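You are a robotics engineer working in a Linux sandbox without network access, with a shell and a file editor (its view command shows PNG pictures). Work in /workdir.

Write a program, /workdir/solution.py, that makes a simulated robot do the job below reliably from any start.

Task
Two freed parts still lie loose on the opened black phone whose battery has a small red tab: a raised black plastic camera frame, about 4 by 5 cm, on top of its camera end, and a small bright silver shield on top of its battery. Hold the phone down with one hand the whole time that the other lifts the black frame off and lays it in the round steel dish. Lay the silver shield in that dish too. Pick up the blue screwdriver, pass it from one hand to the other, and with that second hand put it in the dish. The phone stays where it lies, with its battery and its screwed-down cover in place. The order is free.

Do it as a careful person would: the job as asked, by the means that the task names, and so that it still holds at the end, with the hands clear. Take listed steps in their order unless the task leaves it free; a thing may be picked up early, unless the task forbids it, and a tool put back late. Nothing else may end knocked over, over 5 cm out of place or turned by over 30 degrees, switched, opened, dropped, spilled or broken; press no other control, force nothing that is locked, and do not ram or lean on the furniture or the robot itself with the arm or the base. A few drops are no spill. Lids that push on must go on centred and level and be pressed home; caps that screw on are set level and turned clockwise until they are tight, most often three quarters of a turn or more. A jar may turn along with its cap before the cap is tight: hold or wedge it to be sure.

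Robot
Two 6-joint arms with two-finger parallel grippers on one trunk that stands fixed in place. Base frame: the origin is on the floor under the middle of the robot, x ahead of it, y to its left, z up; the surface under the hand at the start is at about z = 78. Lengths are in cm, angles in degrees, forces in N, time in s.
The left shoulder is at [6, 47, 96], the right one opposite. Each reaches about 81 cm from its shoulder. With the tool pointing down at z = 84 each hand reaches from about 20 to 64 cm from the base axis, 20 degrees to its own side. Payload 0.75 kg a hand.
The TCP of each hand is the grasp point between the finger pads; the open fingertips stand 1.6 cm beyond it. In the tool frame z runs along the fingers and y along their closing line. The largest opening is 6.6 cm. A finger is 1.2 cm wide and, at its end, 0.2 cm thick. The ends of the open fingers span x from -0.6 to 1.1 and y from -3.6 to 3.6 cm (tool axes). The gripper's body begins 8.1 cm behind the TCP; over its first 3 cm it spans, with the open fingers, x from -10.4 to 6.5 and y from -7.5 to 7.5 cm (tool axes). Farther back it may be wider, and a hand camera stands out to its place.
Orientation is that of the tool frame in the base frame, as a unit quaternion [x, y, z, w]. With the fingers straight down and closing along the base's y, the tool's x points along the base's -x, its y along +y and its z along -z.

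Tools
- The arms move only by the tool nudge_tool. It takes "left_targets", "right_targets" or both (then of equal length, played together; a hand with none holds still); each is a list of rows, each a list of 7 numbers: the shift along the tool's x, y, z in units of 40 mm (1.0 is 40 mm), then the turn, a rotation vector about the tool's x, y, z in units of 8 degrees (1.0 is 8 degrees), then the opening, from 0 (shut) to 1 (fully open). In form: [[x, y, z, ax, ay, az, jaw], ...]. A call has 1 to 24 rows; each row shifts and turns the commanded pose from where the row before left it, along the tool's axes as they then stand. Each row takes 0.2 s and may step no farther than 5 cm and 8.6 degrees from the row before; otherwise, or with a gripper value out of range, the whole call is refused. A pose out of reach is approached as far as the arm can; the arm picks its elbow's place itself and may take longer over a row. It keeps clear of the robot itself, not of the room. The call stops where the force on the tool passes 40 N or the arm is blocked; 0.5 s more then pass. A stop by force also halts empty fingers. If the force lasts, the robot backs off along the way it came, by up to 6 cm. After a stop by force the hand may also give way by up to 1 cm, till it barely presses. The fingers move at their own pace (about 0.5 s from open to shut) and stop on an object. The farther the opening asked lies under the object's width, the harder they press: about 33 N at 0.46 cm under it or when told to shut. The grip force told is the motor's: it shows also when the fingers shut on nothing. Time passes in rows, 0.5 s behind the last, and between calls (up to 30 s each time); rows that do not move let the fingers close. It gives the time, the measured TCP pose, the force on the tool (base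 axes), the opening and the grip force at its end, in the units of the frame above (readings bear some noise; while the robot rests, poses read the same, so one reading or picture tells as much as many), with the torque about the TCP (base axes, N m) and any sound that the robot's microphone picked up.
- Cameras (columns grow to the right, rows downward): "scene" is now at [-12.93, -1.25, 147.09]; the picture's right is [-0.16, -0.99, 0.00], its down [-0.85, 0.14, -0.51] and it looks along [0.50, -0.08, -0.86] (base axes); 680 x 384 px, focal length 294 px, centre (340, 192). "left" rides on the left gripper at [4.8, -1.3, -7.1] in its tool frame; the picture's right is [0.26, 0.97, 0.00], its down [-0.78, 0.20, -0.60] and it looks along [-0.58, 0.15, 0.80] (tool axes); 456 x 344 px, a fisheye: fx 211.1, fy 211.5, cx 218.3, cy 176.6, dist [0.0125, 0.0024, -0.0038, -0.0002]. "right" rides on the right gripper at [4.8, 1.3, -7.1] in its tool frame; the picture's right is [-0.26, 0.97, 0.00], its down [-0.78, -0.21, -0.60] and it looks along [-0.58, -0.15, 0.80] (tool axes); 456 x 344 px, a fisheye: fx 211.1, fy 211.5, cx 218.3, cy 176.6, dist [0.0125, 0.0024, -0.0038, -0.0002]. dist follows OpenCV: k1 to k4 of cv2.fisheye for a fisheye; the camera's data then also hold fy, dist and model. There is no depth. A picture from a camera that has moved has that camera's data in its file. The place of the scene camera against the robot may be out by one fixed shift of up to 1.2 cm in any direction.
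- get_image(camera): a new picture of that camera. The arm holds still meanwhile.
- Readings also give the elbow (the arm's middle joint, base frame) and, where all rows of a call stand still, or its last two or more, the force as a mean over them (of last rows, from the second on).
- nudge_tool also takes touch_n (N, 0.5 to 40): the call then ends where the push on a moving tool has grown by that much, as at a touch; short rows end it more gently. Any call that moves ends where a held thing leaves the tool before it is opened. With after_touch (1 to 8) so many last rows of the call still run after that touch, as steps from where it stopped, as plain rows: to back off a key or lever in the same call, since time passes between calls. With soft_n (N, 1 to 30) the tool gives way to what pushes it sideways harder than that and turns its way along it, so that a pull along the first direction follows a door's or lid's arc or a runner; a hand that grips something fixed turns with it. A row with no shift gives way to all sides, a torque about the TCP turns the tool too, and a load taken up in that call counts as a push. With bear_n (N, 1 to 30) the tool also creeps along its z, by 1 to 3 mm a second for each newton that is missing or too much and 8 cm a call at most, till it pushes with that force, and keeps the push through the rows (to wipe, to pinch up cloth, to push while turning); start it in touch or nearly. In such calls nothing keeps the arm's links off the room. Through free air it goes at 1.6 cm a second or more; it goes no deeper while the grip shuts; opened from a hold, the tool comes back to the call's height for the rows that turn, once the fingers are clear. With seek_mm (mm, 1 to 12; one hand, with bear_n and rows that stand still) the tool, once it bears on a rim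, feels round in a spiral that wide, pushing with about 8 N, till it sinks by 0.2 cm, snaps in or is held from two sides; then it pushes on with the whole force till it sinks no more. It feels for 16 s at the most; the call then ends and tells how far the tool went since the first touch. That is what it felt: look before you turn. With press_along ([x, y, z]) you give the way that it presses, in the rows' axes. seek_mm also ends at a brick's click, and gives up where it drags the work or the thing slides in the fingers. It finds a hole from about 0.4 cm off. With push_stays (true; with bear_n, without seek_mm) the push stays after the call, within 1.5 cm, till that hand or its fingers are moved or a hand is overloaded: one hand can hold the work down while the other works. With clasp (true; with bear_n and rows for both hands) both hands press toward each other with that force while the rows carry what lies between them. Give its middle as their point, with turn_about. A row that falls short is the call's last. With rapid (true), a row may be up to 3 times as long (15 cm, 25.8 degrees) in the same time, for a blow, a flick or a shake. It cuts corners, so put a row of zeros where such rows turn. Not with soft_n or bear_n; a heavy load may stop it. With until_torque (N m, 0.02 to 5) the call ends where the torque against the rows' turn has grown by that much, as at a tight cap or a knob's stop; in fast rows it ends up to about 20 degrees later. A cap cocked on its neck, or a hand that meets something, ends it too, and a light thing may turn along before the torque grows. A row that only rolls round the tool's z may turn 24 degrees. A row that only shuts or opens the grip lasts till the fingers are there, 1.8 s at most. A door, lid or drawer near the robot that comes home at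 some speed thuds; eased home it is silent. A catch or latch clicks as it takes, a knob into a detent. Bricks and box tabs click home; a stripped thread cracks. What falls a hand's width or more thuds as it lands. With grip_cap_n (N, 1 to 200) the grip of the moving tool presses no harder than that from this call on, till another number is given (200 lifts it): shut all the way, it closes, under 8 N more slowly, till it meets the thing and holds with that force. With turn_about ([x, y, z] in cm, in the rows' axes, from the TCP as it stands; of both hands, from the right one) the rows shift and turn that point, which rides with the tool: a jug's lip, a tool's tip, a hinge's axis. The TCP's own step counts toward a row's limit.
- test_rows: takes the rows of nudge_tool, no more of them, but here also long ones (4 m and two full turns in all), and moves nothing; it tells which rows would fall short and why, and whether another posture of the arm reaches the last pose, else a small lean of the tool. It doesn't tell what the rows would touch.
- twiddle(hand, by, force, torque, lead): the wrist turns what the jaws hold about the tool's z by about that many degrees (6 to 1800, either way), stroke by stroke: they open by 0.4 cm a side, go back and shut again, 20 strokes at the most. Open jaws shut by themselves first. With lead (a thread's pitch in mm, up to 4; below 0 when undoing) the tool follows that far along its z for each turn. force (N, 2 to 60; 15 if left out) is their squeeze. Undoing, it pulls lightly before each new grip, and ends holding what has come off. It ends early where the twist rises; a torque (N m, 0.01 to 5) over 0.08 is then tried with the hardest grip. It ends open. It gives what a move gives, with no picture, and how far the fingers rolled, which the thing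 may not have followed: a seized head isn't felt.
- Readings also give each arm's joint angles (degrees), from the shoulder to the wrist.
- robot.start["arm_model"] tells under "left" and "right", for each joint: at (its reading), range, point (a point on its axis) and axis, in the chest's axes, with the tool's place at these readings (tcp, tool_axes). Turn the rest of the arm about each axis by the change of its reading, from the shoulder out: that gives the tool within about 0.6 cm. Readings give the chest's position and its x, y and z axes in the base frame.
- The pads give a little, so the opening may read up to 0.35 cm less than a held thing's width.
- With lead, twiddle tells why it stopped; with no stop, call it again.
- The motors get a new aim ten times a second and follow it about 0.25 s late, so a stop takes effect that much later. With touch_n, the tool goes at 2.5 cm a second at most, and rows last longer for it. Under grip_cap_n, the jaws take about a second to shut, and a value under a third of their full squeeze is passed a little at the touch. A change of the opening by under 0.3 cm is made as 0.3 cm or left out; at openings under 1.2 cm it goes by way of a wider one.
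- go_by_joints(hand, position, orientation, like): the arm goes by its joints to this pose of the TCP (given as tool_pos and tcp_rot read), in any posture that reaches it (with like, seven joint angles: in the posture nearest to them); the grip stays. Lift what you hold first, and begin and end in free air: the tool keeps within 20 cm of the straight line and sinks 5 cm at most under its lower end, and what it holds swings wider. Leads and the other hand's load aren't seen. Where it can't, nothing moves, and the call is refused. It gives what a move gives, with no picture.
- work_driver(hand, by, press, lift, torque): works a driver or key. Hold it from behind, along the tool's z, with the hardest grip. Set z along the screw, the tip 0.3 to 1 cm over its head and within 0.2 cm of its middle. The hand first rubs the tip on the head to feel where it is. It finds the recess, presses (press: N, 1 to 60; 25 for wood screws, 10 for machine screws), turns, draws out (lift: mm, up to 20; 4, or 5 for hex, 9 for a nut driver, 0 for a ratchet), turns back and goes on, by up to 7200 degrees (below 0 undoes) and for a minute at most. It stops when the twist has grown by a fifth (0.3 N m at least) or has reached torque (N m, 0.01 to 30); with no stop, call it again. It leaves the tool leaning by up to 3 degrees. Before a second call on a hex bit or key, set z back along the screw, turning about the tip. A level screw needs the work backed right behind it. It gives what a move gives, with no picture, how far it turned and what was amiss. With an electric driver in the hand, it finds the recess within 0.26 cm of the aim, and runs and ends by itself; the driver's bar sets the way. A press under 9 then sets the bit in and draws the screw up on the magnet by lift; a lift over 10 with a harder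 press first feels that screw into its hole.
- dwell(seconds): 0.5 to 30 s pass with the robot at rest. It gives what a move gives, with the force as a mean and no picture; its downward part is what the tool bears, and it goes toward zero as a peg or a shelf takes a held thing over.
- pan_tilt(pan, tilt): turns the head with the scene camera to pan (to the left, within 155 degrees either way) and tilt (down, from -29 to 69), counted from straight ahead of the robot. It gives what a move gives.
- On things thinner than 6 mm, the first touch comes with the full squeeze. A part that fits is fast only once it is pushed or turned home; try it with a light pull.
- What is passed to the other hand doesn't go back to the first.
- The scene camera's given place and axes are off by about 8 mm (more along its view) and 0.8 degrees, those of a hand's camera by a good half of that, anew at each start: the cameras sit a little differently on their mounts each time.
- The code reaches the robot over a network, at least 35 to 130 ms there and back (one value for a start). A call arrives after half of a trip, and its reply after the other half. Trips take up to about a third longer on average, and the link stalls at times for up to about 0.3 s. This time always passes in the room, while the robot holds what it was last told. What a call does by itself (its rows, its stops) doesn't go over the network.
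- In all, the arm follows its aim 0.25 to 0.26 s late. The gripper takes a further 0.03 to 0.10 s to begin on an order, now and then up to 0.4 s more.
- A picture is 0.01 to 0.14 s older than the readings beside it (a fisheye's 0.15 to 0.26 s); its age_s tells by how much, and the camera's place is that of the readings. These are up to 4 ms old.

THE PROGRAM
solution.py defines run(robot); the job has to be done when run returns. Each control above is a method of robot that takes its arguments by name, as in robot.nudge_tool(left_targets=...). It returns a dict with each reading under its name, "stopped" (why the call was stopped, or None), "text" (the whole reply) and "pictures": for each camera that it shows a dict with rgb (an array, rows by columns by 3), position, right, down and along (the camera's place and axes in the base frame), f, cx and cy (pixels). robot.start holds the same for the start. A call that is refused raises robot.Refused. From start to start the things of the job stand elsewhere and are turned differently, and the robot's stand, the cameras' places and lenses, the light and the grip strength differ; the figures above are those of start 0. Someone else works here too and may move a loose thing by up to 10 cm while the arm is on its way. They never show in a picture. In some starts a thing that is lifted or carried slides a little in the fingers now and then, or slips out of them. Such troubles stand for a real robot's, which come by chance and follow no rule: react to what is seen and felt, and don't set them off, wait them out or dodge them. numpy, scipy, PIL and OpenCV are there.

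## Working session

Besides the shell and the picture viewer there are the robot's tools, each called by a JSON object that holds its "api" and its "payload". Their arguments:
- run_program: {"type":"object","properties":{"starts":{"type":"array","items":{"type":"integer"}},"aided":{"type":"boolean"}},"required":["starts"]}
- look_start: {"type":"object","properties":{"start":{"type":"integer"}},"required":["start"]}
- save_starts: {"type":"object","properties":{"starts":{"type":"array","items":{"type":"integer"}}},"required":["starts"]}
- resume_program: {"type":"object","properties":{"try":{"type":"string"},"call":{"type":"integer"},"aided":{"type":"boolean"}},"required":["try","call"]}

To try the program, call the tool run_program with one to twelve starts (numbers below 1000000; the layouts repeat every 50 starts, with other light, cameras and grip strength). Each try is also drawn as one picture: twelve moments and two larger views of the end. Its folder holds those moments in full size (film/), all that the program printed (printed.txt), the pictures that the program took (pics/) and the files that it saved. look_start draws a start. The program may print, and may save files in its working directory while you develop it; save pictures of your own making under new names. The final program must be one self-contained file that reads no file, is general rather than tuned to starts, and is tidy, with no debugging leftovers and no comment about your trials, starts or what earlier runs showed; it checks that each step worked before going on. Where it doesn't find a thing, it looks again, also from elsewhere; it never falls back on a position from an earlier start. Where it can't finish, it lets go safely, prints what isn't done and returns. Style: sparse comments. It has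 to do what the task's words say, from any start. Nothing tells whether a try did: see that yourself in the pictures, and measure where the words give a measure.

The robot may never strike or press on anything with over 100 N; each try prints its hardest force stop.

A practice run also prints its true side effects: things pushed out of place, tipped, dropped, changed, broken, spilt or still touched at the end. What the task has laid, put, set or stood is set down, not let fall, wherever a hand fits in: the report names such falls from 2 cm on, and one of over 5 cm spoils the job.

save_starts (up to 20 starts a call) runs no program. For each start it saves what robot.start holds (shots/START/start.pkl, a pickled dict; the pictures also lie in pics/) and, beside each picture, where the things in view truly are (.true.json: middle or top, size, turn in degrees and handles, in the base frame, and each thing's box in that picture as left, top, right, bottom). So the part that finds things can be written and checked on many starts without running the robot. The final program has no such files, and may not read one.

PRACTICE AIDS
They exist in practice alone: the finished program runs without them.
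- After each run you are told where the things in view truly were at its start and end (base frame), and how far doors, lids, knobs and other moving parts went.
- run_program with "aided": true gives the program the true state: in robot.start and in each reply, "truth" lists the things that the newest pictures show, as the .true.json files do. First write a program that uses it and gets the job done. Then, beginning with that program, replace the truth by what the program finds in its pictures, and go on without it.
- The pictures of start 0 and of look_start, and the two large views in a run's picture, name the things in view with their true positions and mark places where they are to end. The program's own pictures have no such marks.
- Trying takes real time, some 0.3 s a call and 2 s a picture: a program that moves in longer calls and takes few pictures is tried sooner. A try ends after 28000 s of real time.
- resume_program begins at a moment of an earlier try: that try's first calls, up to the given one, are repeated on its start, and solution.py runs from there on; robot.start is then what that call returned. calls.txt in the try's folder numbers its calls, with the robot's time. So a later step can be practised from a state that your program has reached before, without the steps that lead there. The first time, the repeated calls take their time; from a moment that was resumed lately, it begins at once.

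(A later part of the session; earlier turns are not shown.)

```bash
cd /workdir; ls runs | tail -12; grep -H -E "EXP (LOST|survived)|TROUBLE" runs/047_start*/log.txt | cut -c1-220; cat dev/e27.py
```

```text
044_start35
045_start3
045_start5
045_start7
046_start0
046_start39
047_start0
047_start30
047_start39
047_start5
047_start6
047_start9
runs/047_start0/log.txt: 46 EXP LOST black frame 20 the black frame slipped out of the left hand
runs/047_start0/log.txt: 64 EXP LOST black frame 8 no free way for the left hand
runs/047_start0/log.txt:118 EXP survived black frame 20
runs/047_start0/log.txt:126 EXP LOST black frame 8 the black frame slipped out of the left hand
runs/047_start0/log.txt:150 TROUBLE the left hand missed the black frame (opening 0.36 cm)
runs/047_start0/log.txt:177 TROUBLE the left hand missed the black frame (opening 2.07 cm)
runs/047_start0/log.txt:185 TROUBLE no free way for the right hand
runs/047_start0/log.txt:221 EXP survived silver shield 15
runs/047_start0/log.txt:230 EXP survived silver shield 6
runs/047_start0/log.txt:234 EXP LOST silver shield 15 the silver shield slipped out of the left hand
runs/047_start0/log.txt:258 EXP LOST silver shield 6 the silver shield slipped out of the left hand
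runs/047_start30/log.txt: 44 EXP LOST black frame 20 the black frame slipped out of the left hand
runs/047_start30/log.txt: 76 EXP survived black frame 8
runs/047_start30/log.txt: 86 EXP survived black frame 20
runs/047_start30/log.txt: 95 EXP LOST black frame 8 the black frame slipped out of the left hand
runs/047_start30/log.txt:167 EXP survived silver shield 15
runs/047_start30/log.txt:176 EXP survived silver shield 6
runs/047_start30/log.txt:185 EXP survived silver shield 15
runs/047_start30/log.txt:194 EXP survived silver shield 6
runs/047_start30/log.txt:195 TROUBLE the silver shield slipped out of the left hand
runs/047_start39/log.txt: 49 EXP survived black frame 20
runs/047_start39/log.txt: 58 EXP survived black frame 8
runs/047_start39/log.txt: 67 EXP survived black frame 20
runs/047_start39/log.txt: 70 EXP LOST black frame 8 the black frame slipped out of the left hand
runs/047_start39/log.txt:131 EXP LOST silver shield 15 the silver shield slipped out of the left hand
runs/047_start39/log.txt:155 EXP LOST silver shield 6 the silver shield slipped out of the left hand
runs/047_start39/log.txt:179 EXP LOST silver shield 15 the silver shield slipped out of the right hand
runs/047_start39/log.txt:202 EXP LOST silver shield 6 the right hand missed the silver shield (opening 2.45 cm)
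runs/047_start39/log.txt:227 TROUBLE the silver shield slipped out of the right hand
runs/047_start5/log.txt: 51 EXP survived black frame 20
runs/047_start5/log.txt: 57 EXP LOST black frame 8 the black frame slipped out of the left hand
runs/047_start5/log.txt: 90 EXP survived black frame 20
runs/047_start5/log.txt:100 EXP survived black frame 8
runs/047_start5/log.txt:101 TROUBLE the black frame slipped out of the left hand
runs/047_start5/log.txt:146 EXP survived silver shield 15
runs/047_start5/log.txt:155 EXP survived silver shield 6
runs/047_start5/log.txt:164 EXP survived silver shield 15
runs/047_start5/log.txt:173 EXP survived silver shield 6
runs/047_start5/log.txt:174 TROUBLE the silver shield slipped out of the left hand
runs/047_start5/log.txt:197 TROUBLE the silver shield slipped out of the left hand
runs/047_start5/log.txt:220 TROUBLE the silver shield slipped out of the left hand
runs/047_start6/log.txt: 41 EXP LOST black frame 20 the black frame slipped out of the left hand
runs/047_start6/log.txt: 73 EXP survived black frame 8
runs/047_start6/log.txt: 82 EXP survived black frame 20
runs/047_start6/log.txt: 92 EXP survived black frame 8
runs/047_start6/log.txt:140 EXP survived silver shield 15
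runs/047_start6/log.txt:149 EXP survived silver shield 6
runs/047_start6/log.txt:158 EXP survived silver shield 15
runs/047_start6/log.txt:167 EXP survived silver shield 6
runs/047_start9/log.txt: 49 EXP survived black frame 20
runs/047_start9/log.txt: 58 EXP survived black frame 8
runs/047_start9/log.txt: 67 EXP survived black frame 20
runs/047_start9/log.txt: 76 EXP survived black frame 8
runs/047_start9/log.txt:123 EXP LOST silver shield 15 the silver shield slipped out of the left hand


def _exp(self):
    self.survey()
    bench = self.bench
    for thing, levels in ((bench.frame, (20, 8)), (bench.shield, (15, 6))):
        for squeeze in levels * 2:
            def go():
                thing.squeeze = squeeze
                arm = next((a for a in self.arms if a.load), None) or self.fetch(thing)
                if arm is None: return
                arm.set_jaw(0, squeeze)
                base = pose(arm.place * FLAT + UP * 82.5, arm.pose[:3, :3])
                out = unit((arm.place - arm.shoulder) * FLAT)
                far = pose(base[:3, 3] + 3 * np.cross(UP, out) * -arm.side + UP, turn('z', -10 * arm.side) @ base[:3, :3] @ turn('y', -18 if thing is bench.frame else 15))
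                for k in range(4):
                    say('EXP cycle', thing.name, squeeze, k)
                    arm.move(far); arm.move(base)
                say('EXP survived', thing.name, squeeze)
            try:
                go()
            except Trouble as t:
                say('EXP LOST', thing.name, squeeze, t)
                self.persist(self.recover, 2)
        self.persist(functools.partial(self.deliver, thing), 3)
        self.persist(self.tidy_up, 3)
Job.run = _exp
```

```bash
cd /workdir; cat src/35_bench.py src/40_job.py
```

```text
# ---------------------------------------------------------------- the bench

BASE_PLATE = (18.2, 83.5)
Grasp = collections.namedtuple('Grasp', 'x yaw pitch width opening way_out')
Sighting = collections.namedtuple('Sighting', 'score pose')


def best_of(sightings):
    return max(sightings, key=lambda sighting: sighting.score, default=Sighting(0, None))


class Bench:
    """Where things lie, and the poses that follow from it for the hands."""

    def __init__(self):
        self.phone = self.dish = None
        self.frame, self.shield, self.driver = self.things = Frame(), Shield(), Driver()

    def in_dish(self, place):
        return across(place - self.dish) < FLOOR_RADIUS

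    def move_dish(self, dish):
        for thing in self.things:
            if thing.pose is not None and self.in_dish(thing.pose[:3, 3]):
                thing.lies(shifted(thing.pose, dish - self.dish))
        self.dish = dish

    def level(self, points, ignored):
        """Height of whatever lies under a cluster of points."""
        if self.in_dish(points.reshape(-1, 3).mean(0)):
            height = dish_inside(across(points - self.dish) - 0.1)
        else:
            height = np.where(outside(apply(inv(self.phone), points), *PHONE_SHAPE) < 0, PHONE_TOP, TABLE)
        for thing in self.things:
            if thing is not ignored and thing.pose is not None:
                over = outside(apply(inv(thing.pose), points * FLAT + UP * thing.pose[2, 3]), *thing.shape) < 0
                height = np.maximum(height, over * (thing.pose[2, 3] + thing.thickness / 2))
        return height

    def resting(self, thing, guess):
        """The pose in which a thing comes to rest there, tilted if it lies across an edge."""
        flat = pose(guess[:3, 3] * FLAT, turn('z', heading(guess[:3, 0])))
        needed = np.minimum(self.level(apply(flat, thing.body), thing), TABLE + 1.2) - thing.body[:, 2]
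        z, *slopes = linprog([1, 0, 0], -np.c_[np.ones_like(needed), thing.body[:, :2]], -needed,
                             bounds=[(0, None), (-0.4, 0.4), (-0.4, 0.4)]).x
        return flat @ pose(UP * z, turn('yx', *np.degrees(np.arctan(slopes)) * [-1, 1]))

    def room(self, hand, points, other_hand=None):
        """Distance of a hand from the dish, the robot's base plate and the other hand, and of its body from the bench."""
        placed = apply(hand, points)
        room = min(dish_clearance(placed, self.dish), np.maximum(*(placed[:, ::2] - BASE_PLATE).T).min(),
                   placed[points[:, 2] < -5, 2].min() - PHONE_TOP)
        if other_hand is not None:
            room = min(room, other_hand.query(placed[::2], distance_upper_bound=5)[0].min() - 0.8)
        return room

    # ------------------------------------------------------------ recognising things

    def backdrop(self, thing, view, points):
        """The colours to expect without the thing, and where it can be told from them."""
        on_phone = apply(inv(self.phone), view.on_level(points, PHONE_TOP))
        phone = draw_phone(on_phone, norm(points[0, 1] - points[0, 0]))
        at_rim, at_floor = (across(view.on_level(points, z) - self.dish) for z in (RIM_LEVEL, FLOOR_LEVEL))
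        usable = (((at_rim > RIM_RADIUS + 0.3) & (at_floor > FLOOR_RADIUS + 0.2))
                  | ((at_rim < RIM_RADIUS - 0.3) & (at_floor < FLOOR_RADIUS + 0.5)))
        if thing is not self.driver:
            usable &= (BASE_PLATE[0] + 3 < points[..., 0]) & (points[..., 0] < self.dish[0] + RIM_RADIUS + 3)
        if thing is self.shield:
            usable &= cv2.dilate(phone * (outside(on_phone, *PHONE_SHAPE) < -0.5), np.ones((3, 3))) < 0.7
        if thing is self.shield and self.frame.pose is not None:
            on_frame = apply(inv(self.frame.pose), view.on_level(points, self.frame.pose[2, 3]))
            usable &= outside(on_frame, *self.frame.window) > 0.3
        return np.dstack([phone] * 3), usable

    def track(self, view, thing, guess, reach):
        """A sighting of a thing close to a guessed pose."""
        backdrop = functools.partial(self.backdrop, thing)
        for reach, yaws in ((reach, range(-12, 13, 4)), (0.4, range(-3, 4))):
            level = self.resting(thing, guess)[2, 3]
            guess = self.resting(thing, pose(view.on_level(guess[:3, 3], level), guess[:3, :3]))
            guess, score = thing.match(view, guess, reach, yaws, 0.07, backdrop)
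        say('track', thing.name, guess[:3, 3], round(heading(guess[:3, 0])), 'up', guess[2, :2], 'score', round(score, 2), verdict(self, thing, guess))  # DEBUG
        if self.in_dish(guess[:3, 3]) and score > thing.least_score - thing.allowance_on_steel:
            score = max(score, thing.least_score)
        return Sighting(score, self.resting(thing, guess))

    def search(self, view, thing, spot, reach):
        """The best sighting of a thing that lies any way round."""
        guess, _ = thing.match(view, pose(spot * FLAT + UP * PHONE_TOP), reach, range(0, 360, 10), 0.15,
                               functools.partial(self.backdrop, thing))
        return best_of(self.track(view, thing, guess @ pose(axes=turn('z', flip)), 0.9) for flip in (0, 180))

    # ------------------------------------------------------------ planning

    def viewpoint(self, arm, spot):
        """A pose from which the hand's camera sees a spot well, or None."""
        outward = spot - arm.shoulder
        yaw, pitch, short, height = combinations(np.arange(-90, 91, 15), np.arange(0, 46, 5), (-1, 2, 5), (7, 10))
        places = spot * FLAT - short[:, None] * unit(outward * FLAT) + (TABLE + height)[:, None] * UP
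        hands = pose(places, hand_axes(heading(outward) + yaw, pitch))
        cost = arm.effort(hands) + pitch / 30 + np.abs(yaw) / 300 + np.abs(short) / 6 + height / 5
        other = arm.partner.space()
        return next((hands[i] for i in best_first(cost) if self.room(hands[i], hand_points(MAX_OPENING), other) > 1.5), None)

    def pinch(self, thing, grasp):
        """The hand's pose for a grasp, and how far the fingertips then reach down the thing's sides."""
        spot = apply(thing.pose, (grasp.x, 0, 0))
        facing = heading(thing.pose[:3, 0]) + grasp.yaw
        swept = box((-0.3, 0.3), np.outer((-0.5, 0.5), (grasp.width, grasp.opening + 0.6)).ravel(), [0])
        level = self.level(spot + swept @ turn('z', facing).T, thing).max()
        slant = abs(turn('z', facing)[:, 1] @ thing.pose[:3, 2]) * grasp.width / 2
        return (tips_on(spot * FLAT + UP * level, hand_axes(facing, grasp.pitch)),
                spot[2] + thing.thickness / 2 - slant - level)

    def grasps(self, arm, thing, grips):
        """The ways to pinch a thing where it lies, with their costs, the handiest first."""
        options = []
        for (x, yaw, width, cost), flip, pitch in itertools.product(grips, (0, 180), range(-30, 46, 5)):
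            for play in (1.8, 1.2, 0.7):
                grasp = Grasp(x, yaw + flip, pitch, width, min(width + play, MAX_OPENING), UP)
                hand, bite = self.pinch(thing, grasp)
                shallow = np.clip(1 - bite / thing.thickness, 0, 2)
                tight = 1.8 + width - grasp.opening
                options.append((cost + abs(pitch - thing.pitch) / 40 + tight + 3 * shallow + thing.tried[x, yaw] / 2, grasp, hand))
        costs, grasps, hands = zip(*options)
        costs = costs + arm.effort(np.array(hands))
        other = arm.partner.space()
        given = set()
        for i in best_first(costs):
            grasp, hand = grasps[i], hands[i]
            lifted = apply(inv(hand) @ thing.pose, thing.body)
            for way_out in (UP, unit(UP + 0.7 * unit((hand[:3, 3] - self.dish) * FLAT))):
                way = [shifted(hand, way_out * distance) for distance in (0, 2, 4, 6)]
                if grasp[:3] in given or np.isinf(arm.effort(way[-1])):
                    break
                room = min(self.room(step, hand_points(grasp.opening), other) for step in way)
                if room > 0.4 and all(dish_clearance(apply(step, lifted), self.dish) > 0.2 for step in way[1:]):
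                    given.add(grasp[:3])
                    yield costs[i] + max(0, 1.8 - room), grasp._replace(way_out=way_out), hand

    def holding(self, arm):
        """The cost and pose for pressing shut fingers on the phone's lower end, out of the other hand's way."""
        y, yaw, pitch, roll = combinations((-2.3, 2.3), np.arange(-90, 91, 30), np.arange(0, 46, 5), np.arange(-40, 41, 10))
        hands = self.phone @ tips_on(np.c_[0 * y - 6.3, y, 0 * y], hand_axes(yaw, pitch, roll))
        costs = arm.effort(hands) + arm.effort(raised(hands, 6)) + np.where(hands[:, 2, 2] < -0.6, 1 + hands[:, 2, 2], np.inf)
        points = hand_points(0)[::5]
        usable = [i for i in best_first(costs) if self.room(hands[i], points) > 1.3
                  and self.level(hands[i, :3, 3] + plane_grid(0.8, 0.8, 0.8), None).max() < PHONE_TOP + 0.05]
        best = (np.inf, None)
        for cost, grasp, hand in itertools.islice(self.grasps(arm.partner, self.frame, self.frame.grips), 30):
            if cost > best[0]:
                break
            taken = KDTree(np.concatenate([apply(raised(hand, z), hand_points(grasp.opening)[::2]) for z in (0, 3, 6)]))
            for i in usable:
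                if cost + costs[i] < best[0]:
                    apart = min(taken.query(apply(hands[i], points), distance_upper_bound=4)[0].min(), 4)
                    total = cost + costs[i] + (4 - apart) ** 2 / 2
                    if apart > 2 and total < best[0]:
                        best = (total, hands[i])
        return best

    def picking(self, arm, thing, grips, onward):
        """The cost and grasp that are best together with onward(held, width), the cost of what follows."""
        best = (np.inf, None)
        for cost, grasp, hand in itertools.islice(self.grasps(arm, thing, grips), 20):
            if cost > best[0]:
                break
            cost += onward(inv(hand) @ thing.pose, grasp.width)
            if cost < best[0]:
                best = (cost, grasp)
        return best

    def laying(self, arm, thing, held, opening):
        """The cost and the hand's pose for setting a held thing down in the dish."""
        spots = (plane_grid(3, 2, 0.5) * [1, 1.5, 1]).reshape(-1, 1, 3)
        options = []
        for axes in hand_axes(0, *combinations(np.arange(0, 56, 5), np.arange(-30, 31, 15))):
            load, hand = ((points - held[:3, 3]) @ axes.T for points in (apply(held, thing.body), hand_points(opening)))
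            load, hand = load + spots, hand[hand[:, 2] < 5] + spots
            height = np.maximum((dish_inside(across(load) + 0.1) - load[..., 2]).max(1),
                                (dish_outline(across(hand)) - hand[..., 2]).max(1))
            middles = spots[:, 0] + height[:, None] * UP
            options.append(pose(middles - axes @ held[:3, 3], axes)[height < min(height.min() + 1.5, RIM_LEVEL - 0.3)])
        facings = pose(self.dish * FLAT, turn('z', heading(self.dish - arm.shoulder) + np.arange(-60, 61, 10)))
        hands = (facings[:, None] @ np.concatenate(options)).reshape(-1, 4, 4)
        middles = apply(hands, held[:3, 3])
        fall = middles[:, 2] - FLOOR_LEVEL - thing.thickness / 2
        tilt = np.degrees(np.arcsin(np.minimum(across(hands[:, :3, :3] @ held[:3, 2]), 1)))
        cost = (arm.effort(hands) + arm.effort(raised(hands, 6)) / 2 + fall + 5 * np.maximum(fall - 1.5, 0)
                + thing.tilt_cost * tilt + across(middles - self.dish) / 20)
        if arm.load:
            cost += 0.8 * norm(hands[:, :3, :3] - arm.pose[:3, :3], axis=(1, 2))
        best = best_first(cost)[:1500]
        if not len(best):
            return np.inf, None
        lowest = np.r_[apply(held, thing.body), box((-0.5, 0.5), (-opening / 2 - 0.5, opening / 2 + 0.5), [0])]
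        points = lowest @ hands[best, :3, :3].transpose(0, 2, 1) + hands[best, None, :3, 3]
        level = self.level(points, thing)
        crowded = level > dish_inside(across(points - self.dish)) + 0.02
        cost = cost[best] + 2 * crowded.mean(1) + crowded[:, -4:].any(1)
        i = cost.argmin()
        return cost[i], raised(hands[best[i]], max(0, (level - points[..., 2])[i].max()))

    def free_spot(self):
        """Bare wood beside the phone."""
        return self.phone[:3, 3] * FLAT + (-3, -11, TABLE)

    def leaving(self, arm):
        """The hand's pose for setting its load down on the bare bench, pointing toward the other arm."""
        axes = hand_axes(*combinations(np.arange(-150, 151, 15), np.arange(-30, 56, 5)))
        height = -(axes[:, 2] @ (arm.points() - arm.held[:3, 3]).T).min(1)
        hands = pose(self.free_spot() + height[:, None] * UP - axes @ arm.held[:3, 3], axes)
        pointing = axes @ arm.held[:3, 0] @ unit(arm.partner.shoulder - self.free_spot())
        return hands[np.argmin(arm.effort(hands) + height - pointing)]

    def taking(self, taker):
        """Grips near the screwdriver's butt, in its frame, with the cost of laying it down from them."""
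        grips = [pose((x, 0, 0), hand_axes(0, pitch)) @ pose(UP * 0.9) for x in (-3, -2) for pitch in (25, 35, 45, 55)]
        return [(self.laying(taker, self.driver, inv(grip), 1.6)[0], grip) for grip in grips]

    def meeting(self, giver, held, takings, least_apart):
        """The cost, the screwdriver's pose and the taker's grip on it for the handover."""
        taker = giver.partner
        taken = KDTree(apply(inv(held), hand_points(2.5)))
        x, y, yaw, tilt, roll = combinations((0, 4), (-3, 0, 3), np.arange(-60, 61, 15), np.arange(-30, 31, 15), np.arange(-90, 91, 15))
        drivers = pose(self.free_spot() + np.c_[x, y, 0 * x + 9], turn('ZYX', yaw, tilt, roll))
        givers = drivers @ inv(held)
        giving = giver.effort(givers) + giver.effort(backed(givers, 5)) / 2 + np.abs(tilt) / 100
        best = (np.inf, None, None)
        for (laying, grip), angle in itertools.product(takings, (60, 75, 90, 105)):
            grip = pose(axes=turn('x', angle * giver.side)) @ grip
            apart = taken.query(apply(grip, hand_points(4)), distance_upper_bound=3)[0].min()
            if apart < least_apart or laying > best[0]:
                continue
            takers = drivers @ grip
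            cost = (laying + max(0, 3 - apart) + giving + taker.effort(takers) + taker.effort(backed(takers, 7)) / 2
                    + 2 * (1 + takers[:, 2, 2]))
            for i in best_first(cost)[:20]:
                if cost[i] < best[0] and min(self.room(hand, hand_points(4)) for hand in (givers[i], takers[i], backed(takers[i], 7), backed(givers[i], 5))) > 2:
                    best = (cost[i], drivers[i], grip)
        return best


# ---------------------------------------------------------------- the job

BENCH_MIDDLE = pose((42, 0, PHONE_TOP))
CARRY_LEVEL = RIM_LEVEL + 1.8
HOLDING_FORCE = 4
ATTEMPTS = 14


class Job:
    def __init__(self, robot):
        self.robot = robot
        self.arms = left, right = Arm(robot, 'left'), Arm(robot, 'right')
< truncated lines 256-322 >
...hat is not where it was."""
        bench = self.bench
        for reach, yaws in ((4, range(-12, 13, 4)), (12, range(-45, 46, 5))):
            camera, quality = align_phone(view, search_phone(view, bench.phone, reach, yaws)[0])
            hand = camera @ inv(arm.mount)
            say('phone quality', round(quality, 2))  # DEBUG
            if quality > 0.8 and arm.could_be_at(bench.phone @ hand):
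                break
        else:
            return False
        turned = heading((arm.pose @ inv(bench.phone @ hand))[:3, 0])
        if abs(turned) > 12:
            bench.phone = bench.phone @ pose(axes=turn('z', turned))
        offset = (arm.place - apply(bench.phone, hand[:3, 3])) * FLAT
        if not self.anchored or across(offset - arm.slip) > 3.5:
            bench.phone = shifted(bench.phone, offset)
            if not self.anchored and across(offset) < 4.5:
                bench.move_dish(bench.dish + offset)
            self.anchored = True
        old = arm.pose  # DEBUG
        arm.correct(bench.phone @ hand)
        say('fix', arm.name, 'shift', arm.place - old[:3, 3], twist(old, arm.pose), 'slip', arm.slip, 'at', hand[:3, 3], 'phone', bench.phone[:2, 3])  # DEBUG
        return True

    def fix_on_dish(self, arm, view):
        """Correct the arm's height and lean by the dish's rim, and the dish's place by the arm."""
        for reach, least in ((3, 0.55), (14, 0.7)):
            dish, match = search_dish(view, self.bench.dish, reach)
            camera, quality = align_dish(view, dish)
            hand = camera @ inv(arm.mount)
            say('dish quality', round(match, 2), round(quality, 2), 'dz', round(hand[2, 3] - arm.place[2], 2), twist(arm.pose, hand))  # DEBUG
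            if min(match, quality) > least and arm.could_be_at(hand) and gap(hand, arm.pose)[1] < 8:
                break
        else:
            return False
        offset = (arm.place - hand[:3, 3]) * FLAT
        self.bench.move_dish(dish + offset)
        arm.correct(shifted(hand, offset))
        say('fix', arm.name, 'slip', arm.slip, 'dish', self.bench.dish)  # DEBUG
        return True

    def observe(self, arm, landmark=None):
        """A picture, with the arm's pose corrected by whatever is near, or None if it lacks a given landmark."""
        view = self.look(arm)
        if arm.load:
            hide(view, apply(arm.pose @ arm.held, arm.load.body), 5)
        if landmark:
            if not landmark(arm, view):
                return None
        else:
            if across(arm.place - self.bench.phone[:3, 3]) < 16 and not self.bench.in_dish(arm.place):
                self.fix_on_phone(arm, view)
                view.camera = arm.pose @ arm.mount
            if across(arm.place - self.bench.dish) < 14:
                self.fix_on_dish(arm, view)
        view.camera = arm.pose @ arm.mount
        return view

    def hover(self, arm, landmark, target):
        """Go to target(), which depends on a landmark, until a look from there confirms it."""
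        for _ in range(4):
            self.travel(arm, target())
            if not self.observe(arm, landmark):
                self.travel(arm, shifted(arm.pose, (-5, 0, 8)))
                self.observe(arm, landmark)
            elif across(target()[:3, 3] - arm.place) < 2.5:
                return
        raise Trouble(f'the {arm.name} hand lost sight of the phone or the dish')

    def visit(self, arm, spot):
        hand = self.bench.viewpoint(arm, spot)
        if hand is not None:
            self.travel(arm, hand)
            return self.observe(arm)

    def find(self, arm, thing):
        """Look where it should be, then round about until it is seen beyond doubt."""
        bench, guess = self.bench, thing.guess
        spots = [guess, bench.dish, bench.phone[:3, 3], *(guess + turn('z', np.arange(0, 360, 90)) @ (9, 0, 0))]
        arm.set_jaw(MAX_OPENING)
        thing.pose, sightings = None, []
        for spot in sorted(spots, key=lambda spot: across(spot - guess)):
            view = self.visit(arm, spot)
            if view:
                sightings.append(bench.search(view, thing, spot, 7.5))
                if sightings[-1].score > thing.sure_score:
                    break
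        if not thing.spotted(best_of(sightings)):
            if thing is bench.driver:
                thing.guess = None
            raise Trouble(f'the {thing.name} was not found')

    # ------------------------------------------------------------ holding the phone

    def hold_phone(self, arm):
        bench = self.bench
        _, hand = bench.holding(arm)
        if hand is None:
            raise Trouble('there is no room to hold the phone')
        hold = inv(bench.phone) @ hand
        say('hold', arm.name, hold[:3, 3], angles(hand), arm.joints(hand))  # DEBUG
        arm.set_jaw(MAX_OPENING)
        self.hover(arm, self.fix_on_phone, lambda: raised(bench.phone @ hold, 6))
        arm.exit = arm.pose
        arm.move(raised(bench.phone @ hold, 2.5))
        if not self.observe(arm, self.fix_on_phone) or across(arm.place - apply(bench.phone, hold[:3, 3])) > 2:
            raise Trouble('the phone has moved')
        arm.set_jaw(0, 15)
        arm.settle(raised(bench.phone @ hold, 1.2))
        arm.exit = raised(arm.pose, 2)
        arm.touch_down(bench.phone @ hold)
        arm.keep_pressing(HOLDING_FORCE)
        if gap(arm.pose, bench.phone @ hold)[0] > 0.9:
            raise Trouble('the fingertips are not on the phone')
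        self.holder = arm

    def release_phone(self):
        arm, self.holder = self.holder, None
        if arm:
            self.park(arm)

    # ------------------------------------------------------------ picking up

    def pickers(self, thing):
        """The arms that may pick a thing up, the handier first."""
        def stretch(arm):
            layer = arm.partner if thing is self.bench.driver else arm
            return (0.75 * max(0, across(thing.guess - arm.shoulder) - 50) ** 2
                    + max(0, across(self.bench.dish - layer.shoulder) - 62) ** 2)

        if thing is self.bench.driver and self.taker:
            return [self.taker]
        return sorted(self.arms, key=lambda arm: np.inf if arm is self.holder else stretch(arm))

    def choose_grasp(self, arm, thing):
        bench = self.bench
        if thing is bench.driver and not self.taker:
            takings = bench.taking(arm.partner)
            cost, grasp = bench.picking(arm, thing, thing.giving_grips, lambda held, _: bench.meeting(arm, held, takings, 2)[0])
        else:
            cost, grasp = bench.picking(arm, thing, thing.grips, lambda held, width: bench.laying(arm, thing, held, width + 0.7)[0])
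        say('grasp', arm.name, thing.name, round(cost, 1), grasp)  # DEBUG
        return grasp

    def fetch(self, thing):
        """Find a thing and pick it up. Gives the arm that holds it, or None if it has fallen into the dish."""
        bench = self.bench
        if thing.guess is None:
            thing.guess = self.survey_driver()
        for arm in self.pickers(thing):
            if arm is self.holder:
                self.release_phone()
            self.make_room(arm)
            self.find(arm, thing)
            if bench.in_dish(thing.guess) and (self.taker or thing is not bench.driver):
                return None
            if thing is bench.frame and not self.holder:
                self.visit(arm, bench.dish)
                self.hold_phone(arm.partner)
            grasp = self.choose_grasp(arm, thing)
            if grasp:
                self.pick(arm, thing, grasp)
                return arm
            if thing is bench.driver and not self.taker:
                self.bring_within_reach(arm, thing)
        raise Trouble(f'neither hand can take the {thing.name} where it lies')

    def bring_within_reach(self, arm, thing):
        """Move a thing to where the other hand can take it, unless it already can."""
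        self.park(arm)
        _, grasp = self.bench.picking(arm, thing, thing.grips, lambda held, width: 0)
        if grasp and not self.choose_grasp(arm.partner, thing):
            self.pick(arm, thing, grasp)
            self.set_down(arm)

    def pick(self, arm, thing, grasp):
        bench = self.bench

        def short_of(distance):
            return shifted(bench.pinch(thing, grasp)[0], grasp.way_out * distance)

        def look_again(reach, leniency):
            sighting = bench.track(self.observe(arm), thing, thing.pose, reach)
            if not thing.spotted(sighting) and sighting.score < thing.least_score * leniency:
                raise Trouble(f'the {thing.name} is no longer where it was')

        thing.tried[grasp.x, grasp.yaw % 180] += 1
        arm.jaw = grasp.opening
        self.travel(arm, short_of(6))
        look_again(2.5, 1)
        arm.exit = short_of(6)
        arm.move(short_of(2.5), step=1.5)
        look_again(1.2, 0.5)
        arm.settle(short_of(1.3))
        look_again(0.8, 0.3)
        arm.jaw = min(grasp.opening, grasp.width + thing.play)
        arm.settle(short_of(1.1), 0.2)
        arm.touch_down(short_of(0))
        self.look(arm)  # DEBUG
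        held = inv(arm.pose) @ thing.pose
        arm.grasp(thing, pose(held[:3, 3] * [1, 0, 1], held[:3, :3]), grasp.width)
        arm.exit = shifted(arm.pose, grasp.way_out * 6)
        arm.back_out()

    # ------------------------------------------------------------ handing over

    def sight_driver(self, arm, guess, leeway):
        found, quality = self.bench.driver.align(arm.look(), guess, leeway * np.array([1, 1, 1, 5, 5]))
        say('driver from', arm.name, 'moved', (inv(guess) @ found)[:3, 3], twist(guess, found), 'quality', round(quality, 2), 'in hand', (inv(arm.pose) @ found)[:3, 3], verdict(self.bench, self.bench.driver, found))  # DEBUG
        if quality < 0.55:
            raise Unseen(f'the {arm.name} hand does not see the screwdriver')
        return found

    def hand_over(self, giver):
        bench, taker = self.bench, giver.partner
        _, driver, grip = bench.meeting(giver, giver.held, bench.taking(taker), 1.3)
        if grip is None:
            self.set_down(giver)
            raise Trouble('the hands cannot meet')
        say('meeting', driver[:3, 3], angles(driver @ inv(giver.held)), angles(driver @ grip), grip[:3, 3], grip[:3, 2])  # DEBUG
        self.travel(giver, driver @ inv(giver.held))
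        driver = giver.pose @ giver.held
        taker.set_jaw(4)
        self.travel(taker, backed(driver @ grip, 7))
        taker.exit = taker.pose
        for distance, leeway in ((4, 1.5), (2, 0.6), (0, 0.3)):
            driver = self.sight_driver(taker, driver, leeway)
            taker.settle(backed(driver @ grip, distance))
        driver = self.sight_driver(taker, driver, 0.3)
        taker.settle(driver @ grip, 0.2)
        taker.grasp(bench.driver, inv(taker.pose) @ driver, 1.0)
        giver.load, giver.exit, taker.exit = None, backed(giver.pose, 5), None
        self.taker = taker
        giver.set_jaw(3)
        self.park(giver)
        return taker

    # ------------------------------------------------------------ laying down

    def lay(self, arm):
        bench, thing, opening = self.bench, arm.load, arm.width + 0.7

        def plan():
            cost, hand = bench.laying(arm, thing, arm.held, opening)
            if hand is None:
                raise Trouble(f'the {arm.name} hand cannot reach into the dish')
            say('lay', round(cost, 1), angles(hand), (hand @ arm.held)[:3, 3] - bench.dish * FLAT, arm.joints(hand))  # DEBUG
            return hand

        over_dish = shifted(raised(plan(), 5.5), -bench.dish)
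        self.hover(arm, self.fix_on_dish, lambda: shifted(over_dish, bench.dish))
        if thing is bench.driver:
            with contextlib.suppress(Unseen):
                arm.held = inv(arm.pose) @ self.sight_driver(arm, arm.pose @ arm.held, 0.5)
        hand, dish = plan(), bench.dish
        arm.exit = raised(hand, 6)
        arm.move(raised(hand, 5.5), raised(hand, 2.5), step=1.2)
        if self.observe(arm, self.fix_on_dish) and across(bench.dish - dish) > 1.5:
            raise Trouble('the dish has moved')
        hand = shifted(hand, bench.dish - dish)
        arm.settle(raised(hand, 1.3))
        arm.move(raised(hand, -0.1), step=0.3, free=False)
        self.look(arm)  # DEBUG
        released = arm.pose @ arm.held
        arm.let_go()
        arm.set_jaw(opening)
        arm.exit = raised(arm.pose, 6)
        arm.back_out()
        if not thing.spotted(bench.track(self.observe(arm), thing, released, 2)):
            self.find(arm, thing)
        if not bench.in_dish(thing.guess):
            raise Trouble(f'the {thing.name} is not in the dish')

    def set_down(self, arm):
        """Leave a load on the bare bench."""
        hand = self.bench.leaving(arm)
        self.make_room(arm)
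        self.travel(arm, raised(hand, 2))
        arm.move(hand, step=0.3, free=False)
        arm.let_go()
        arm.set_jaw(arm.width + 1.5)

    # ------------------------------------------------------------ the whole

    def deliver(self, thing):
        """One go at getting a thing into the dish from wherever it is now."""
        if self.bench.phone is None:
            self.survey()
        arm = next((arm for arm in self.arms if arm.load is thing), None) or self.fetch(thing)
        if arm and thing is self.bench.driver and not self.taker:
            self.lay(self.hand_over(arm))
        elif arm:
            self.lay(arm)
        thing.laid = True

    def recover(self):
        """Get clear after a setback, and give up a grip that keeps leading to one."""
        self.arms[0].note(self.robot.dwell(seconds=1))
        for arm in self.arms:
            if arm is self.holder:
                arm.keep_pressing(HOLDING_FORCE)
            else:
                arm.back_out()
        for arm in self.arms:
            arm.setbacks += 1
            if arm.load and arm.setbacks > 3:
                self.set_down(arm)

    def tidy_up(self):
        for arm in self.arms:
            if arm.load:
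                self.set_down(arm)
        self.release_phone()
        for arm in self.arms:
            self.park(arm)

    def persist(self, step, attempts):
        for attempt in range(attempts):
            try:
                if attempt:
                    self.recover()
                return step()
            except Trouble as trouble:
                say('TROUBLE', trouble)  # DEBUG
                print(f'Trouble: {trouble}.')

    def run(self):
        for thing in self.bench.things:
            self.persist(functools.partial(self.deliver, thing), ATTEMPTS)
            self.persist(self.tidy_up, 3)
        left_over = [thing.name for thing in self.bench.things if not thing.laid]
        print('Not in the dish: ' + ', '.join(left_over) if left_over else 'All three things lie in the dish.')


def run(robot):
    Job(robot).run()
```

```bash
cd /workdir; sed -n 1,85p src/40_job.py; cat src/30_arm.py
```

```text
# ---------------------------------------------------------------- the job

BENCH_MIDDLE = pose((42, 0, PHONE_TOP))
CARRY_LEVEL = RIM_LEVEL + 1.8
HOLDING_FORCE = 4
ATTEMPTS = 14


class Job:
    def __init__(self, robot):
        self.robot = robot
        self.arms = left, right = Arm(robot, 'left'), Arm(robot, 'right')
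        left.partner, right.partner = right, left
        self.bench = Bench()
        self.holder = self.taker = None
        self.anchored = False

    # ------------------------------------------------------------ getting about

    def travel(self, arm, target):
        """Back out, then up, across and down, high enough to clear everything."""
        arm.back_out()
        points, other = arm.points(), arm.partner.space()
        for level in CARRY_LEVEL + np.array([0, 2, 5, 9, 14]):
            over = [raised(end, max(0, level - apply(end, points)[:, 2].min())) for end in (arm.pose, target)]
            if self.bench.dish is None or all(self.bench.room(step, points, other) > 0.7 for step in arm.path(*over, 2)):
                return arm.move(*over, target)
        raise Trouble(f'no free way for the {arm.name} hand')

    def park(self, arm):
        rest = pose((28, 30 * arm.side, 100), hand_axes())
        if gap(arm.pose, rest)[0] > 5:
            self.travel(arm, rest)

    def make_room(self, arm):
        if arm.partner is not self.holder:
            self.park(arm.partner)

    # ------------------------------------------------------------ looking

    def overviews(self):
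        for arm in self.arms:
            self.park(arm)
        for pan, tilt in ((0, 50), (-12, 56), (12, 44)):
            self.robot.pan_tilt(pan=pan, tilt=tilt)
            view = View(self.robot.get_image(camera='scene')['pictures']['scene'])
            keep('scene', view)  # DEBUG
            yield view

    def survey(self):
        bench = self.bench
        for view in self.overviews():
            phone, _ = search_phone(view, BENCH_MIDDLE, 24, range(-180, 180, 6))
            phone, phone_quality = search_phone(view, phone, 1, range(-5, 6))
            dish, dish_quality = search_dish(view, BENCH_MIDDLE[:3, 3], 30)
            say('survey', phone[:3, 3], heading(phone[:3, 0]), phone_quality, dish, dish_quality)  # DEBUG
            if min(phone_quality, dish_quality) > 0.55:
                bench.phone, bench.dish = phone, dish
                bench.frame.guess, bench.shield.guess = apply(phone, [(*FRAME_SEAT, 0), (*SHIELD_SEAT, 0)])
                return
        raise Trouble('the phone or the dish was not found')

    def survey_driver(self):
        bench = self.bench
        for view in self.overviews():
            found, score = bench.driver.match(view, bench.phone, 30, range(0, 180, 10), 0.25, functools.partial(bench.backdrop, bench.driver))
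            say('survey driver', found[:3, 3], score, verdict(bench, bench.driver, found))  # DEBUG
            if score > 1:
                return found[:3, 3]
        return bench.free_spot()

    def look(self, arm):
        view = arm.look()
        for part in hand_parts(arm.partner.opening):
            hide(view, apply(arm.partner.pose, part), 5)
        return view

    def fix_on_phone(self, arm, view):
        """Correct the arm's pose by the phone's markings, or the phone's if that is not where it was."""
        bench = self.bench
        for reach, yaws in ((4, range(-12, 13, 4)), (12, range(-45, 46, 5))):
            camera, quality = align_phone(view, search_phone(view, bench.phone, reach, yaws)[0])
            hand = camera @ inv(arm.mount)
            say('phone quality', round(quality, 2))  # DEBUG
            if quality > 0.8 and arm.could_be_at(bench.phone @ hand):
# ---------------------------------------------------------------- the arms

class Arm:
    """One arm. Its readings are off, so it keeps a correction that the hand camera updates."""

    def __init__(self, robot, name):
        self.robot, self.name = robot, name
        self.side = 1 if name == 'left' else -1
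        self.partner = self.exit = None
        model = robot.start['arm_model'][name]
        shoulder, elbow, wrist, tcp = np.array([*(model['point'][i] for i in (1, 3, 5)), model['tcp']])
        self.shoulder = shoulder + robot.start['chest position']
        self.upper, self.fore = norm(elbow - shoulder), norm(wrist - elbow)
        self.wrist = -TIP - UP * norm(tcp - wrist)
        self.slip, self.lean, self.spin = np.zeros(3), np.eye(3), np.eye(3)
        # Each joint stays behind its command by a sag and, along its way, by a friction term.
        self.lag = np.array([[0, 0.15], [-0.68, 1.05], [0.3, 0.45], [0.08, 0.12], [-0.27, 0.25], [0.03, 0.2]])
        self.doubt = np.tile(np.diag([0.03, 0.015]), (6, 1, 1))
        self.read(robot.start)
        self.command = self.reading
        self.adrift = False
        self.jaw = MAX_OPENING
        self.load = self.held = self.width = None
        self.setbacks = 0
        view = View(robot.start['pictures'][name])
        given = inv(self.reading) @ view.camera
        mount, quality = fit_mount(view, given, self.opening)
        self.mount = mount if quality > 0.6 else given
        say('mount', name, round(quality, 2))  # DEBUG

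    # ------------------------------------------------------------ where it is

    def read(self, reply):
        axes = Rotation.from_quat(reply[self.name + '_tcp_rot']).as_matrix()
        self.reading = pose(reply[self.name + '_tool_pos'], axes) @ pose(TIP)
        self.opening = reply[self.name + '_grip_width']
        self.force = np.array(reply.get(self.name + '_mean force', reply[self.name + '_wrist_force']))  # DEBUG

    def note(self, reply):
        """Take in a reply for both arms; raises Trouble if it tells of a stop or a lost load."""
        trouble = reply['stopped']
        for arm in (self, self.partner):
            arm.read(reply)
            if reply['stopped']:
                arm.command = arm.reading
            if arm.load and arm.opening < arm.width - 0.45:
                trouble = f'the {arm.load.name} slipped out of the {arm.name} hand'
                arm.let_go()
        if trouble:
            raise Trouble(trouble)

    def let_go(self):
        self.load.guess = (self.pose @ self.held)[:3, 3]
        self.load = None

    @property
    def pose(self):
        return pose(self.reading[:3, 3] + self.slip, self.lean @ self.reading[:3, :3] @ self.spin)

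    @property
    def place(self):
        return self.pose[:3, 3]

    def points(self):
        """The hand and its load, in the hand's frame."""
        points = hand_points(round(self.opening, 1))
        return np.r_[points, apply(self.held, self.load.body)] if self.load else points

    def space(self):
        return KDTree(apply(self.pose, self.points()))

    def as_read(self, target):
        return pose(target[..., :3, 3] - self.slip, self.lean.T @ target[..., :3, :3] @ self.spin.T)

    def could_be_at(self, hand):
        """Whether the readings can be that far off in height and lean."""
        return abs(hand[2, 3] - self.reading[2, 3]) < 2.2 and hand[2, :3] @ self.reading[2, :3] > np.cos(np.radians(15))

    def correct(self, true_pose):
        self.slip = true_pose[:3, 3] - self.reading[:3, 3]
        self.lean = Rotation.from_rotvec(np.cross(self.reading[:3, 2], true_pose[:3, 2])).as_matrix()
        self.spin = (self.lean @ self.reading[:3, :3]).T @ true_pose[:3, :3]

    def look(self):
        self.note(self.robot.dwell(seconds=0.5))
        view = View(self.robot.get_image(camera=self.name)['pictures'][self.name], self.pose @ self.mount)
        for part in hand_parts(self.opening)[:4]:
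            hide(view, apply(self.pose, part))
        keep(self.name, view, self)  # DEBUG
        return view

    # ------------------------------------------------------------ its joints

    def joints(self, hand):
        """Waist, upper arm from upright, elbow, and the wrist's roll, bend and roll."""
        x, y, z = (apply(hand, self.wrist) - self.shoulder).T
        out = np.hypot(x, y)
        a, b = self.upper, self.fore
        span = np.clip(np.hypot(out, z), abs(a - b) + 1, a + b - 1e-6)
        at_shoulder, elbow = np.degrees(np.arccos([(a * a + span * span - b * b) / (2 * a * span),
                                                   (span * span - a * a - b * b) / (2 * a * b)]))
        waist, lean = heading((x, y)), heading((z, out)) - at_shoulder
        m = (turn('YZ', 90 - lean - elbow, -waist) @ hand[..., :3, :3] @ turn('y', -90)).T
        return np.array([waist, lean, elbow, heading((-m[0, 2], m[0, 1])),
                         np.degrees(np.arccos(np.clip(m[0, 0], -1, 1))), heading((m[2, 0], m[1, 0]))])

    def hand_at(self, joints):
        waist, lean, elbow = joints[:3]
        forearm = turn('ZY', waist, lean + elbow - 90)
        axes = forearm @ turn('XYX', *joints[3:]) @ turn('y', 90)
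        wrist = self.shoulder + self.upper * turn('ZY', waist, lean)[:, 2] + self.fore * forearm[:, 0]
        return pose(wrist - axes @ self.wrist, axes)

    def effort(self, target):
        """0 where the arm holds the pose at ease, 4 at its limits and infinite beyond them."""
        _, lean, elbow, roll, bend, spin = self.joints(self.as_read(target))
        strain = np.max([0 * lean, (lean - 66) / 12, (56 - elbow) / 32, (elbow - 140) / 20, (abs(roll) - 70) / 60,
                         (35 - bend) / 23, (bend - 105) / 15, (abs(spin) - 145) / 22], axis=0)
        return np.where(strain < 1, 4 * strain ** 2 + (spin / 250) ** 2, np.inf)

    def drawn_in(self, hand):
        out = apply(hand, self.wrist) - self.shoulder
        return shifted(hand, -unit(out) * max(0, norm(out) - (self.upper + self.fore - 1)))

    def path(self, start, end, step):
        """Straight for the fingertips. A wide or strained turn goes the way the joints would turn."""
        first, last = self.joints(start), self.joints(end)
        length, angle = gap(start, end)
        count = int(np.ceil(max(length / step, angle / 6, np.abs(last - first).max() / 6, 1)))
        path = between(start, end, count)
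        if angle > 60 or np.isinf(self.effort(path)).any():
            path[:, :3, :3] = [self.hand_at(joints)[:3, :3] for joints in np.linspace(first, last, count + 1)[1:]]
        return [self.drawn_in(hand) for hand in path]

    def commands(self, path):
        """Poses to command so that the joints, for all their friction, follow the path."""
        anchor = self.joints(self.reading)
        lead = self.joints(self.command) - anchor
        lead = np.clip(lead, self.lag @ [1, -1], self.lag @ [1, 1])
        way = np.zeros(6)
        result = []
        for point in path:
            joints = self.joints(point)
            moving = np.abs(joints - anchor) > 0.06
            way[moving] = np.sign(joints - anchor)[moving]
            lead[moving] = (self.lag[:, 0] + way * self.lag[:, 1])[moving]
            anchor[moving] = joints[moving]
            result.append(self.hand_at(joints + lead))
        return result, way

    def learn_lag(self, before, way):
        after = self.joints(self.reading)
        if self.adrift:
            self.command = pose(self.hand_at(after + self.lag[:, 0] + way * self.lag[:, 1])[:3, 3], self.command[:3, :3])
            self.doubt[:, 0, 0] += 0.05
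            self.adrift = False
            return
        lag = np.clip(self.joints(self.command) - after, -3, 3)
        stuck = (lag - self.lag[:, 0]) * way > self.lag[:, 1] + 0.2
        for j in np.flatnonzero(((after - before) * way > 0.15) | stuck & (way != 0)):
            row = np.array([1, way[j]])
            self.doubt[j] += np.diag([0.003, 0.0005])
            gain = self.doubt[j] @ row / (row @ self.doubt[j] @ row + 0.06)
            self.lag[j] += gain * (lag[j] - row @ self.lag[j])
            self.doubt[j] -= np.outer(gain, row @ self.doubt[j])

    # ------------------------------------------------------------ moving

    def play(self, commands, rest=0, **options):
        poses = [self.command]
        for goal in commands:
            length, angle = gap(poses[-1], goal)
            poses.extend(between(poses[-1], goal, int(np.ceil(max(length / 4.4, angle / 8.2, 1)))))
        poses += poses[-1:] * rest
        for first in range(0, len(poses) - 1, 24):
            part = poses[first:first + 25]
            tools = [p @ pose(-TIP) for p in part]
            rows = [[*(inv(a) @ b)[:3, 3] / 4, *twist(a, b) / 8, self.jaw / MAX_OPENING] for a, b in zip(tools, tools[1:])]
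            try:
                reply = self.robot.nudge_tool(**{self.name + '_targets': np.round(rows, 5).tolist()}, **options)
            except self.robot.Refused as refusal:
                raise Trouble(f'a move was refused: {refusal}') from refusal
            self.command = part[-1]
            self.note(reply)
            if 'as far as the arm can' in reply['text']:
                self.command = self.reading
                raise Trouble(f'the {self.name} arm fell short')

    def move(self, *targets, step=2.5, free=True):
        """Through the targets, to the last one. In free air it learns the joints' lag."""
        path = [self.reading]
        for target in targets:
            path += self.path(path[-1], self.drawn_in(self.as_read(target)), step)
        before = self.joints(self.reading)
        commands, way = self.commands(path[1:])
        self.play(commands, rest=2)
        say('move', self.name, 'to', targets[-1][:3, 3], 'off', self.place - targets[-1][:3, 3], round(gap(self.pose, targets[-1])[1], 1), 'F', self.force, 'w', self.opening, 'effort', self.effort(targets[-1]).round(2))  # DEBUG
        if free:
            self.learn_lag(before, way)

    def back_out(self):
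        """Leave a tight place the way it came."""
        way, self.exit = self.exit, None
        if way is not None:
            self.move(way, step=0.8)

    def settle(self, target, within=0.25, step=1.0):
        """Move to a target, and again while the fingertips are off it."""
        aim = target
        for attempt in range(4):
            self.move(aim, step=step)
            error = self.place - target[:3, 3]
            if across(error) < within and abs(error[2]) < 2 * within:
                return
            if attempt:
                aim = shifted(aim, -0.8 * error)

    def leaning(self, hand, angle):
        """Shoulder and elbow turned on as a load from above would turn them: about 5 N a degree."""
        return self.hand_at(self.joints(hand) + angle * np.array([0, 1, 0.3, 0, 0, 0]))

    def touch_down(self, target):
        """Lower the fingertips to a surface near the target's height, until they bear on it lightly."""
        self.move(raised(target, 0.05), step=0.3, free=False)
        for _ in range(5):
            before = self.place[2]
            self.play([self.leaning(self.command, share) for share in (0.25, 0.5)], rest=1)
            say('press', self.name, self.place - target[:3, 3], 'F', self.force)  # DEBUG
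            if before - self.place[2] < 0.2:
                return
        raise Trouble('the fingertips met nothing')

    def keep_pressing(self, force):
        way = unit(self.leaning(self.reading, 1)[:3, 3] - self.reading[:3, 3]) @ self.reading[:3, :3]
        self.adrift = True
        self.play([], 5, bear_n=force, push_stays=True, press_along=way.round(4).tolist())
        say('bear', self.name, self.place, self.force)  # DEBUG

    def set_jaw(self, opening, squeeze=20):
        self.jaw = float(np.clip(opening, 0, MAX_OPENING))
        for _ in range(4):
            before = self.opening
            self.play([], 4, grip_cap_n=squeeze)
            if abs(self.opening - self.jaw) < 0.2 or abs(self.opening - before) < 0.05:
                break
        say('jaw', self.name, opening, self.opening)  # DEBUG

    def grasp(self, thing, held, width):
        """Shut on a thing, harder if the fingertips drag on the bench, and check that they stop at its width."""
        for firmness in (1, 1.7, 2.5):
            with contextlib.suppress(Trouble):
                self.set_jaw(0, firmness * thing.squeeze)
            if self.opening < width + 0.13:
                break
        if not -0.3 < self.opening - width < 0.45:
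            found = self.opening
            self.set_jaw(width + 1.2)
            raise Trouble(f'the {self.name} hand missed the {thing.name} (opening {found} cm)')
        self.load, self.held, self.width, self.setbacks = thing, held, self.opening, 0
        thing.pose = None
        thing.tried.clear()
```

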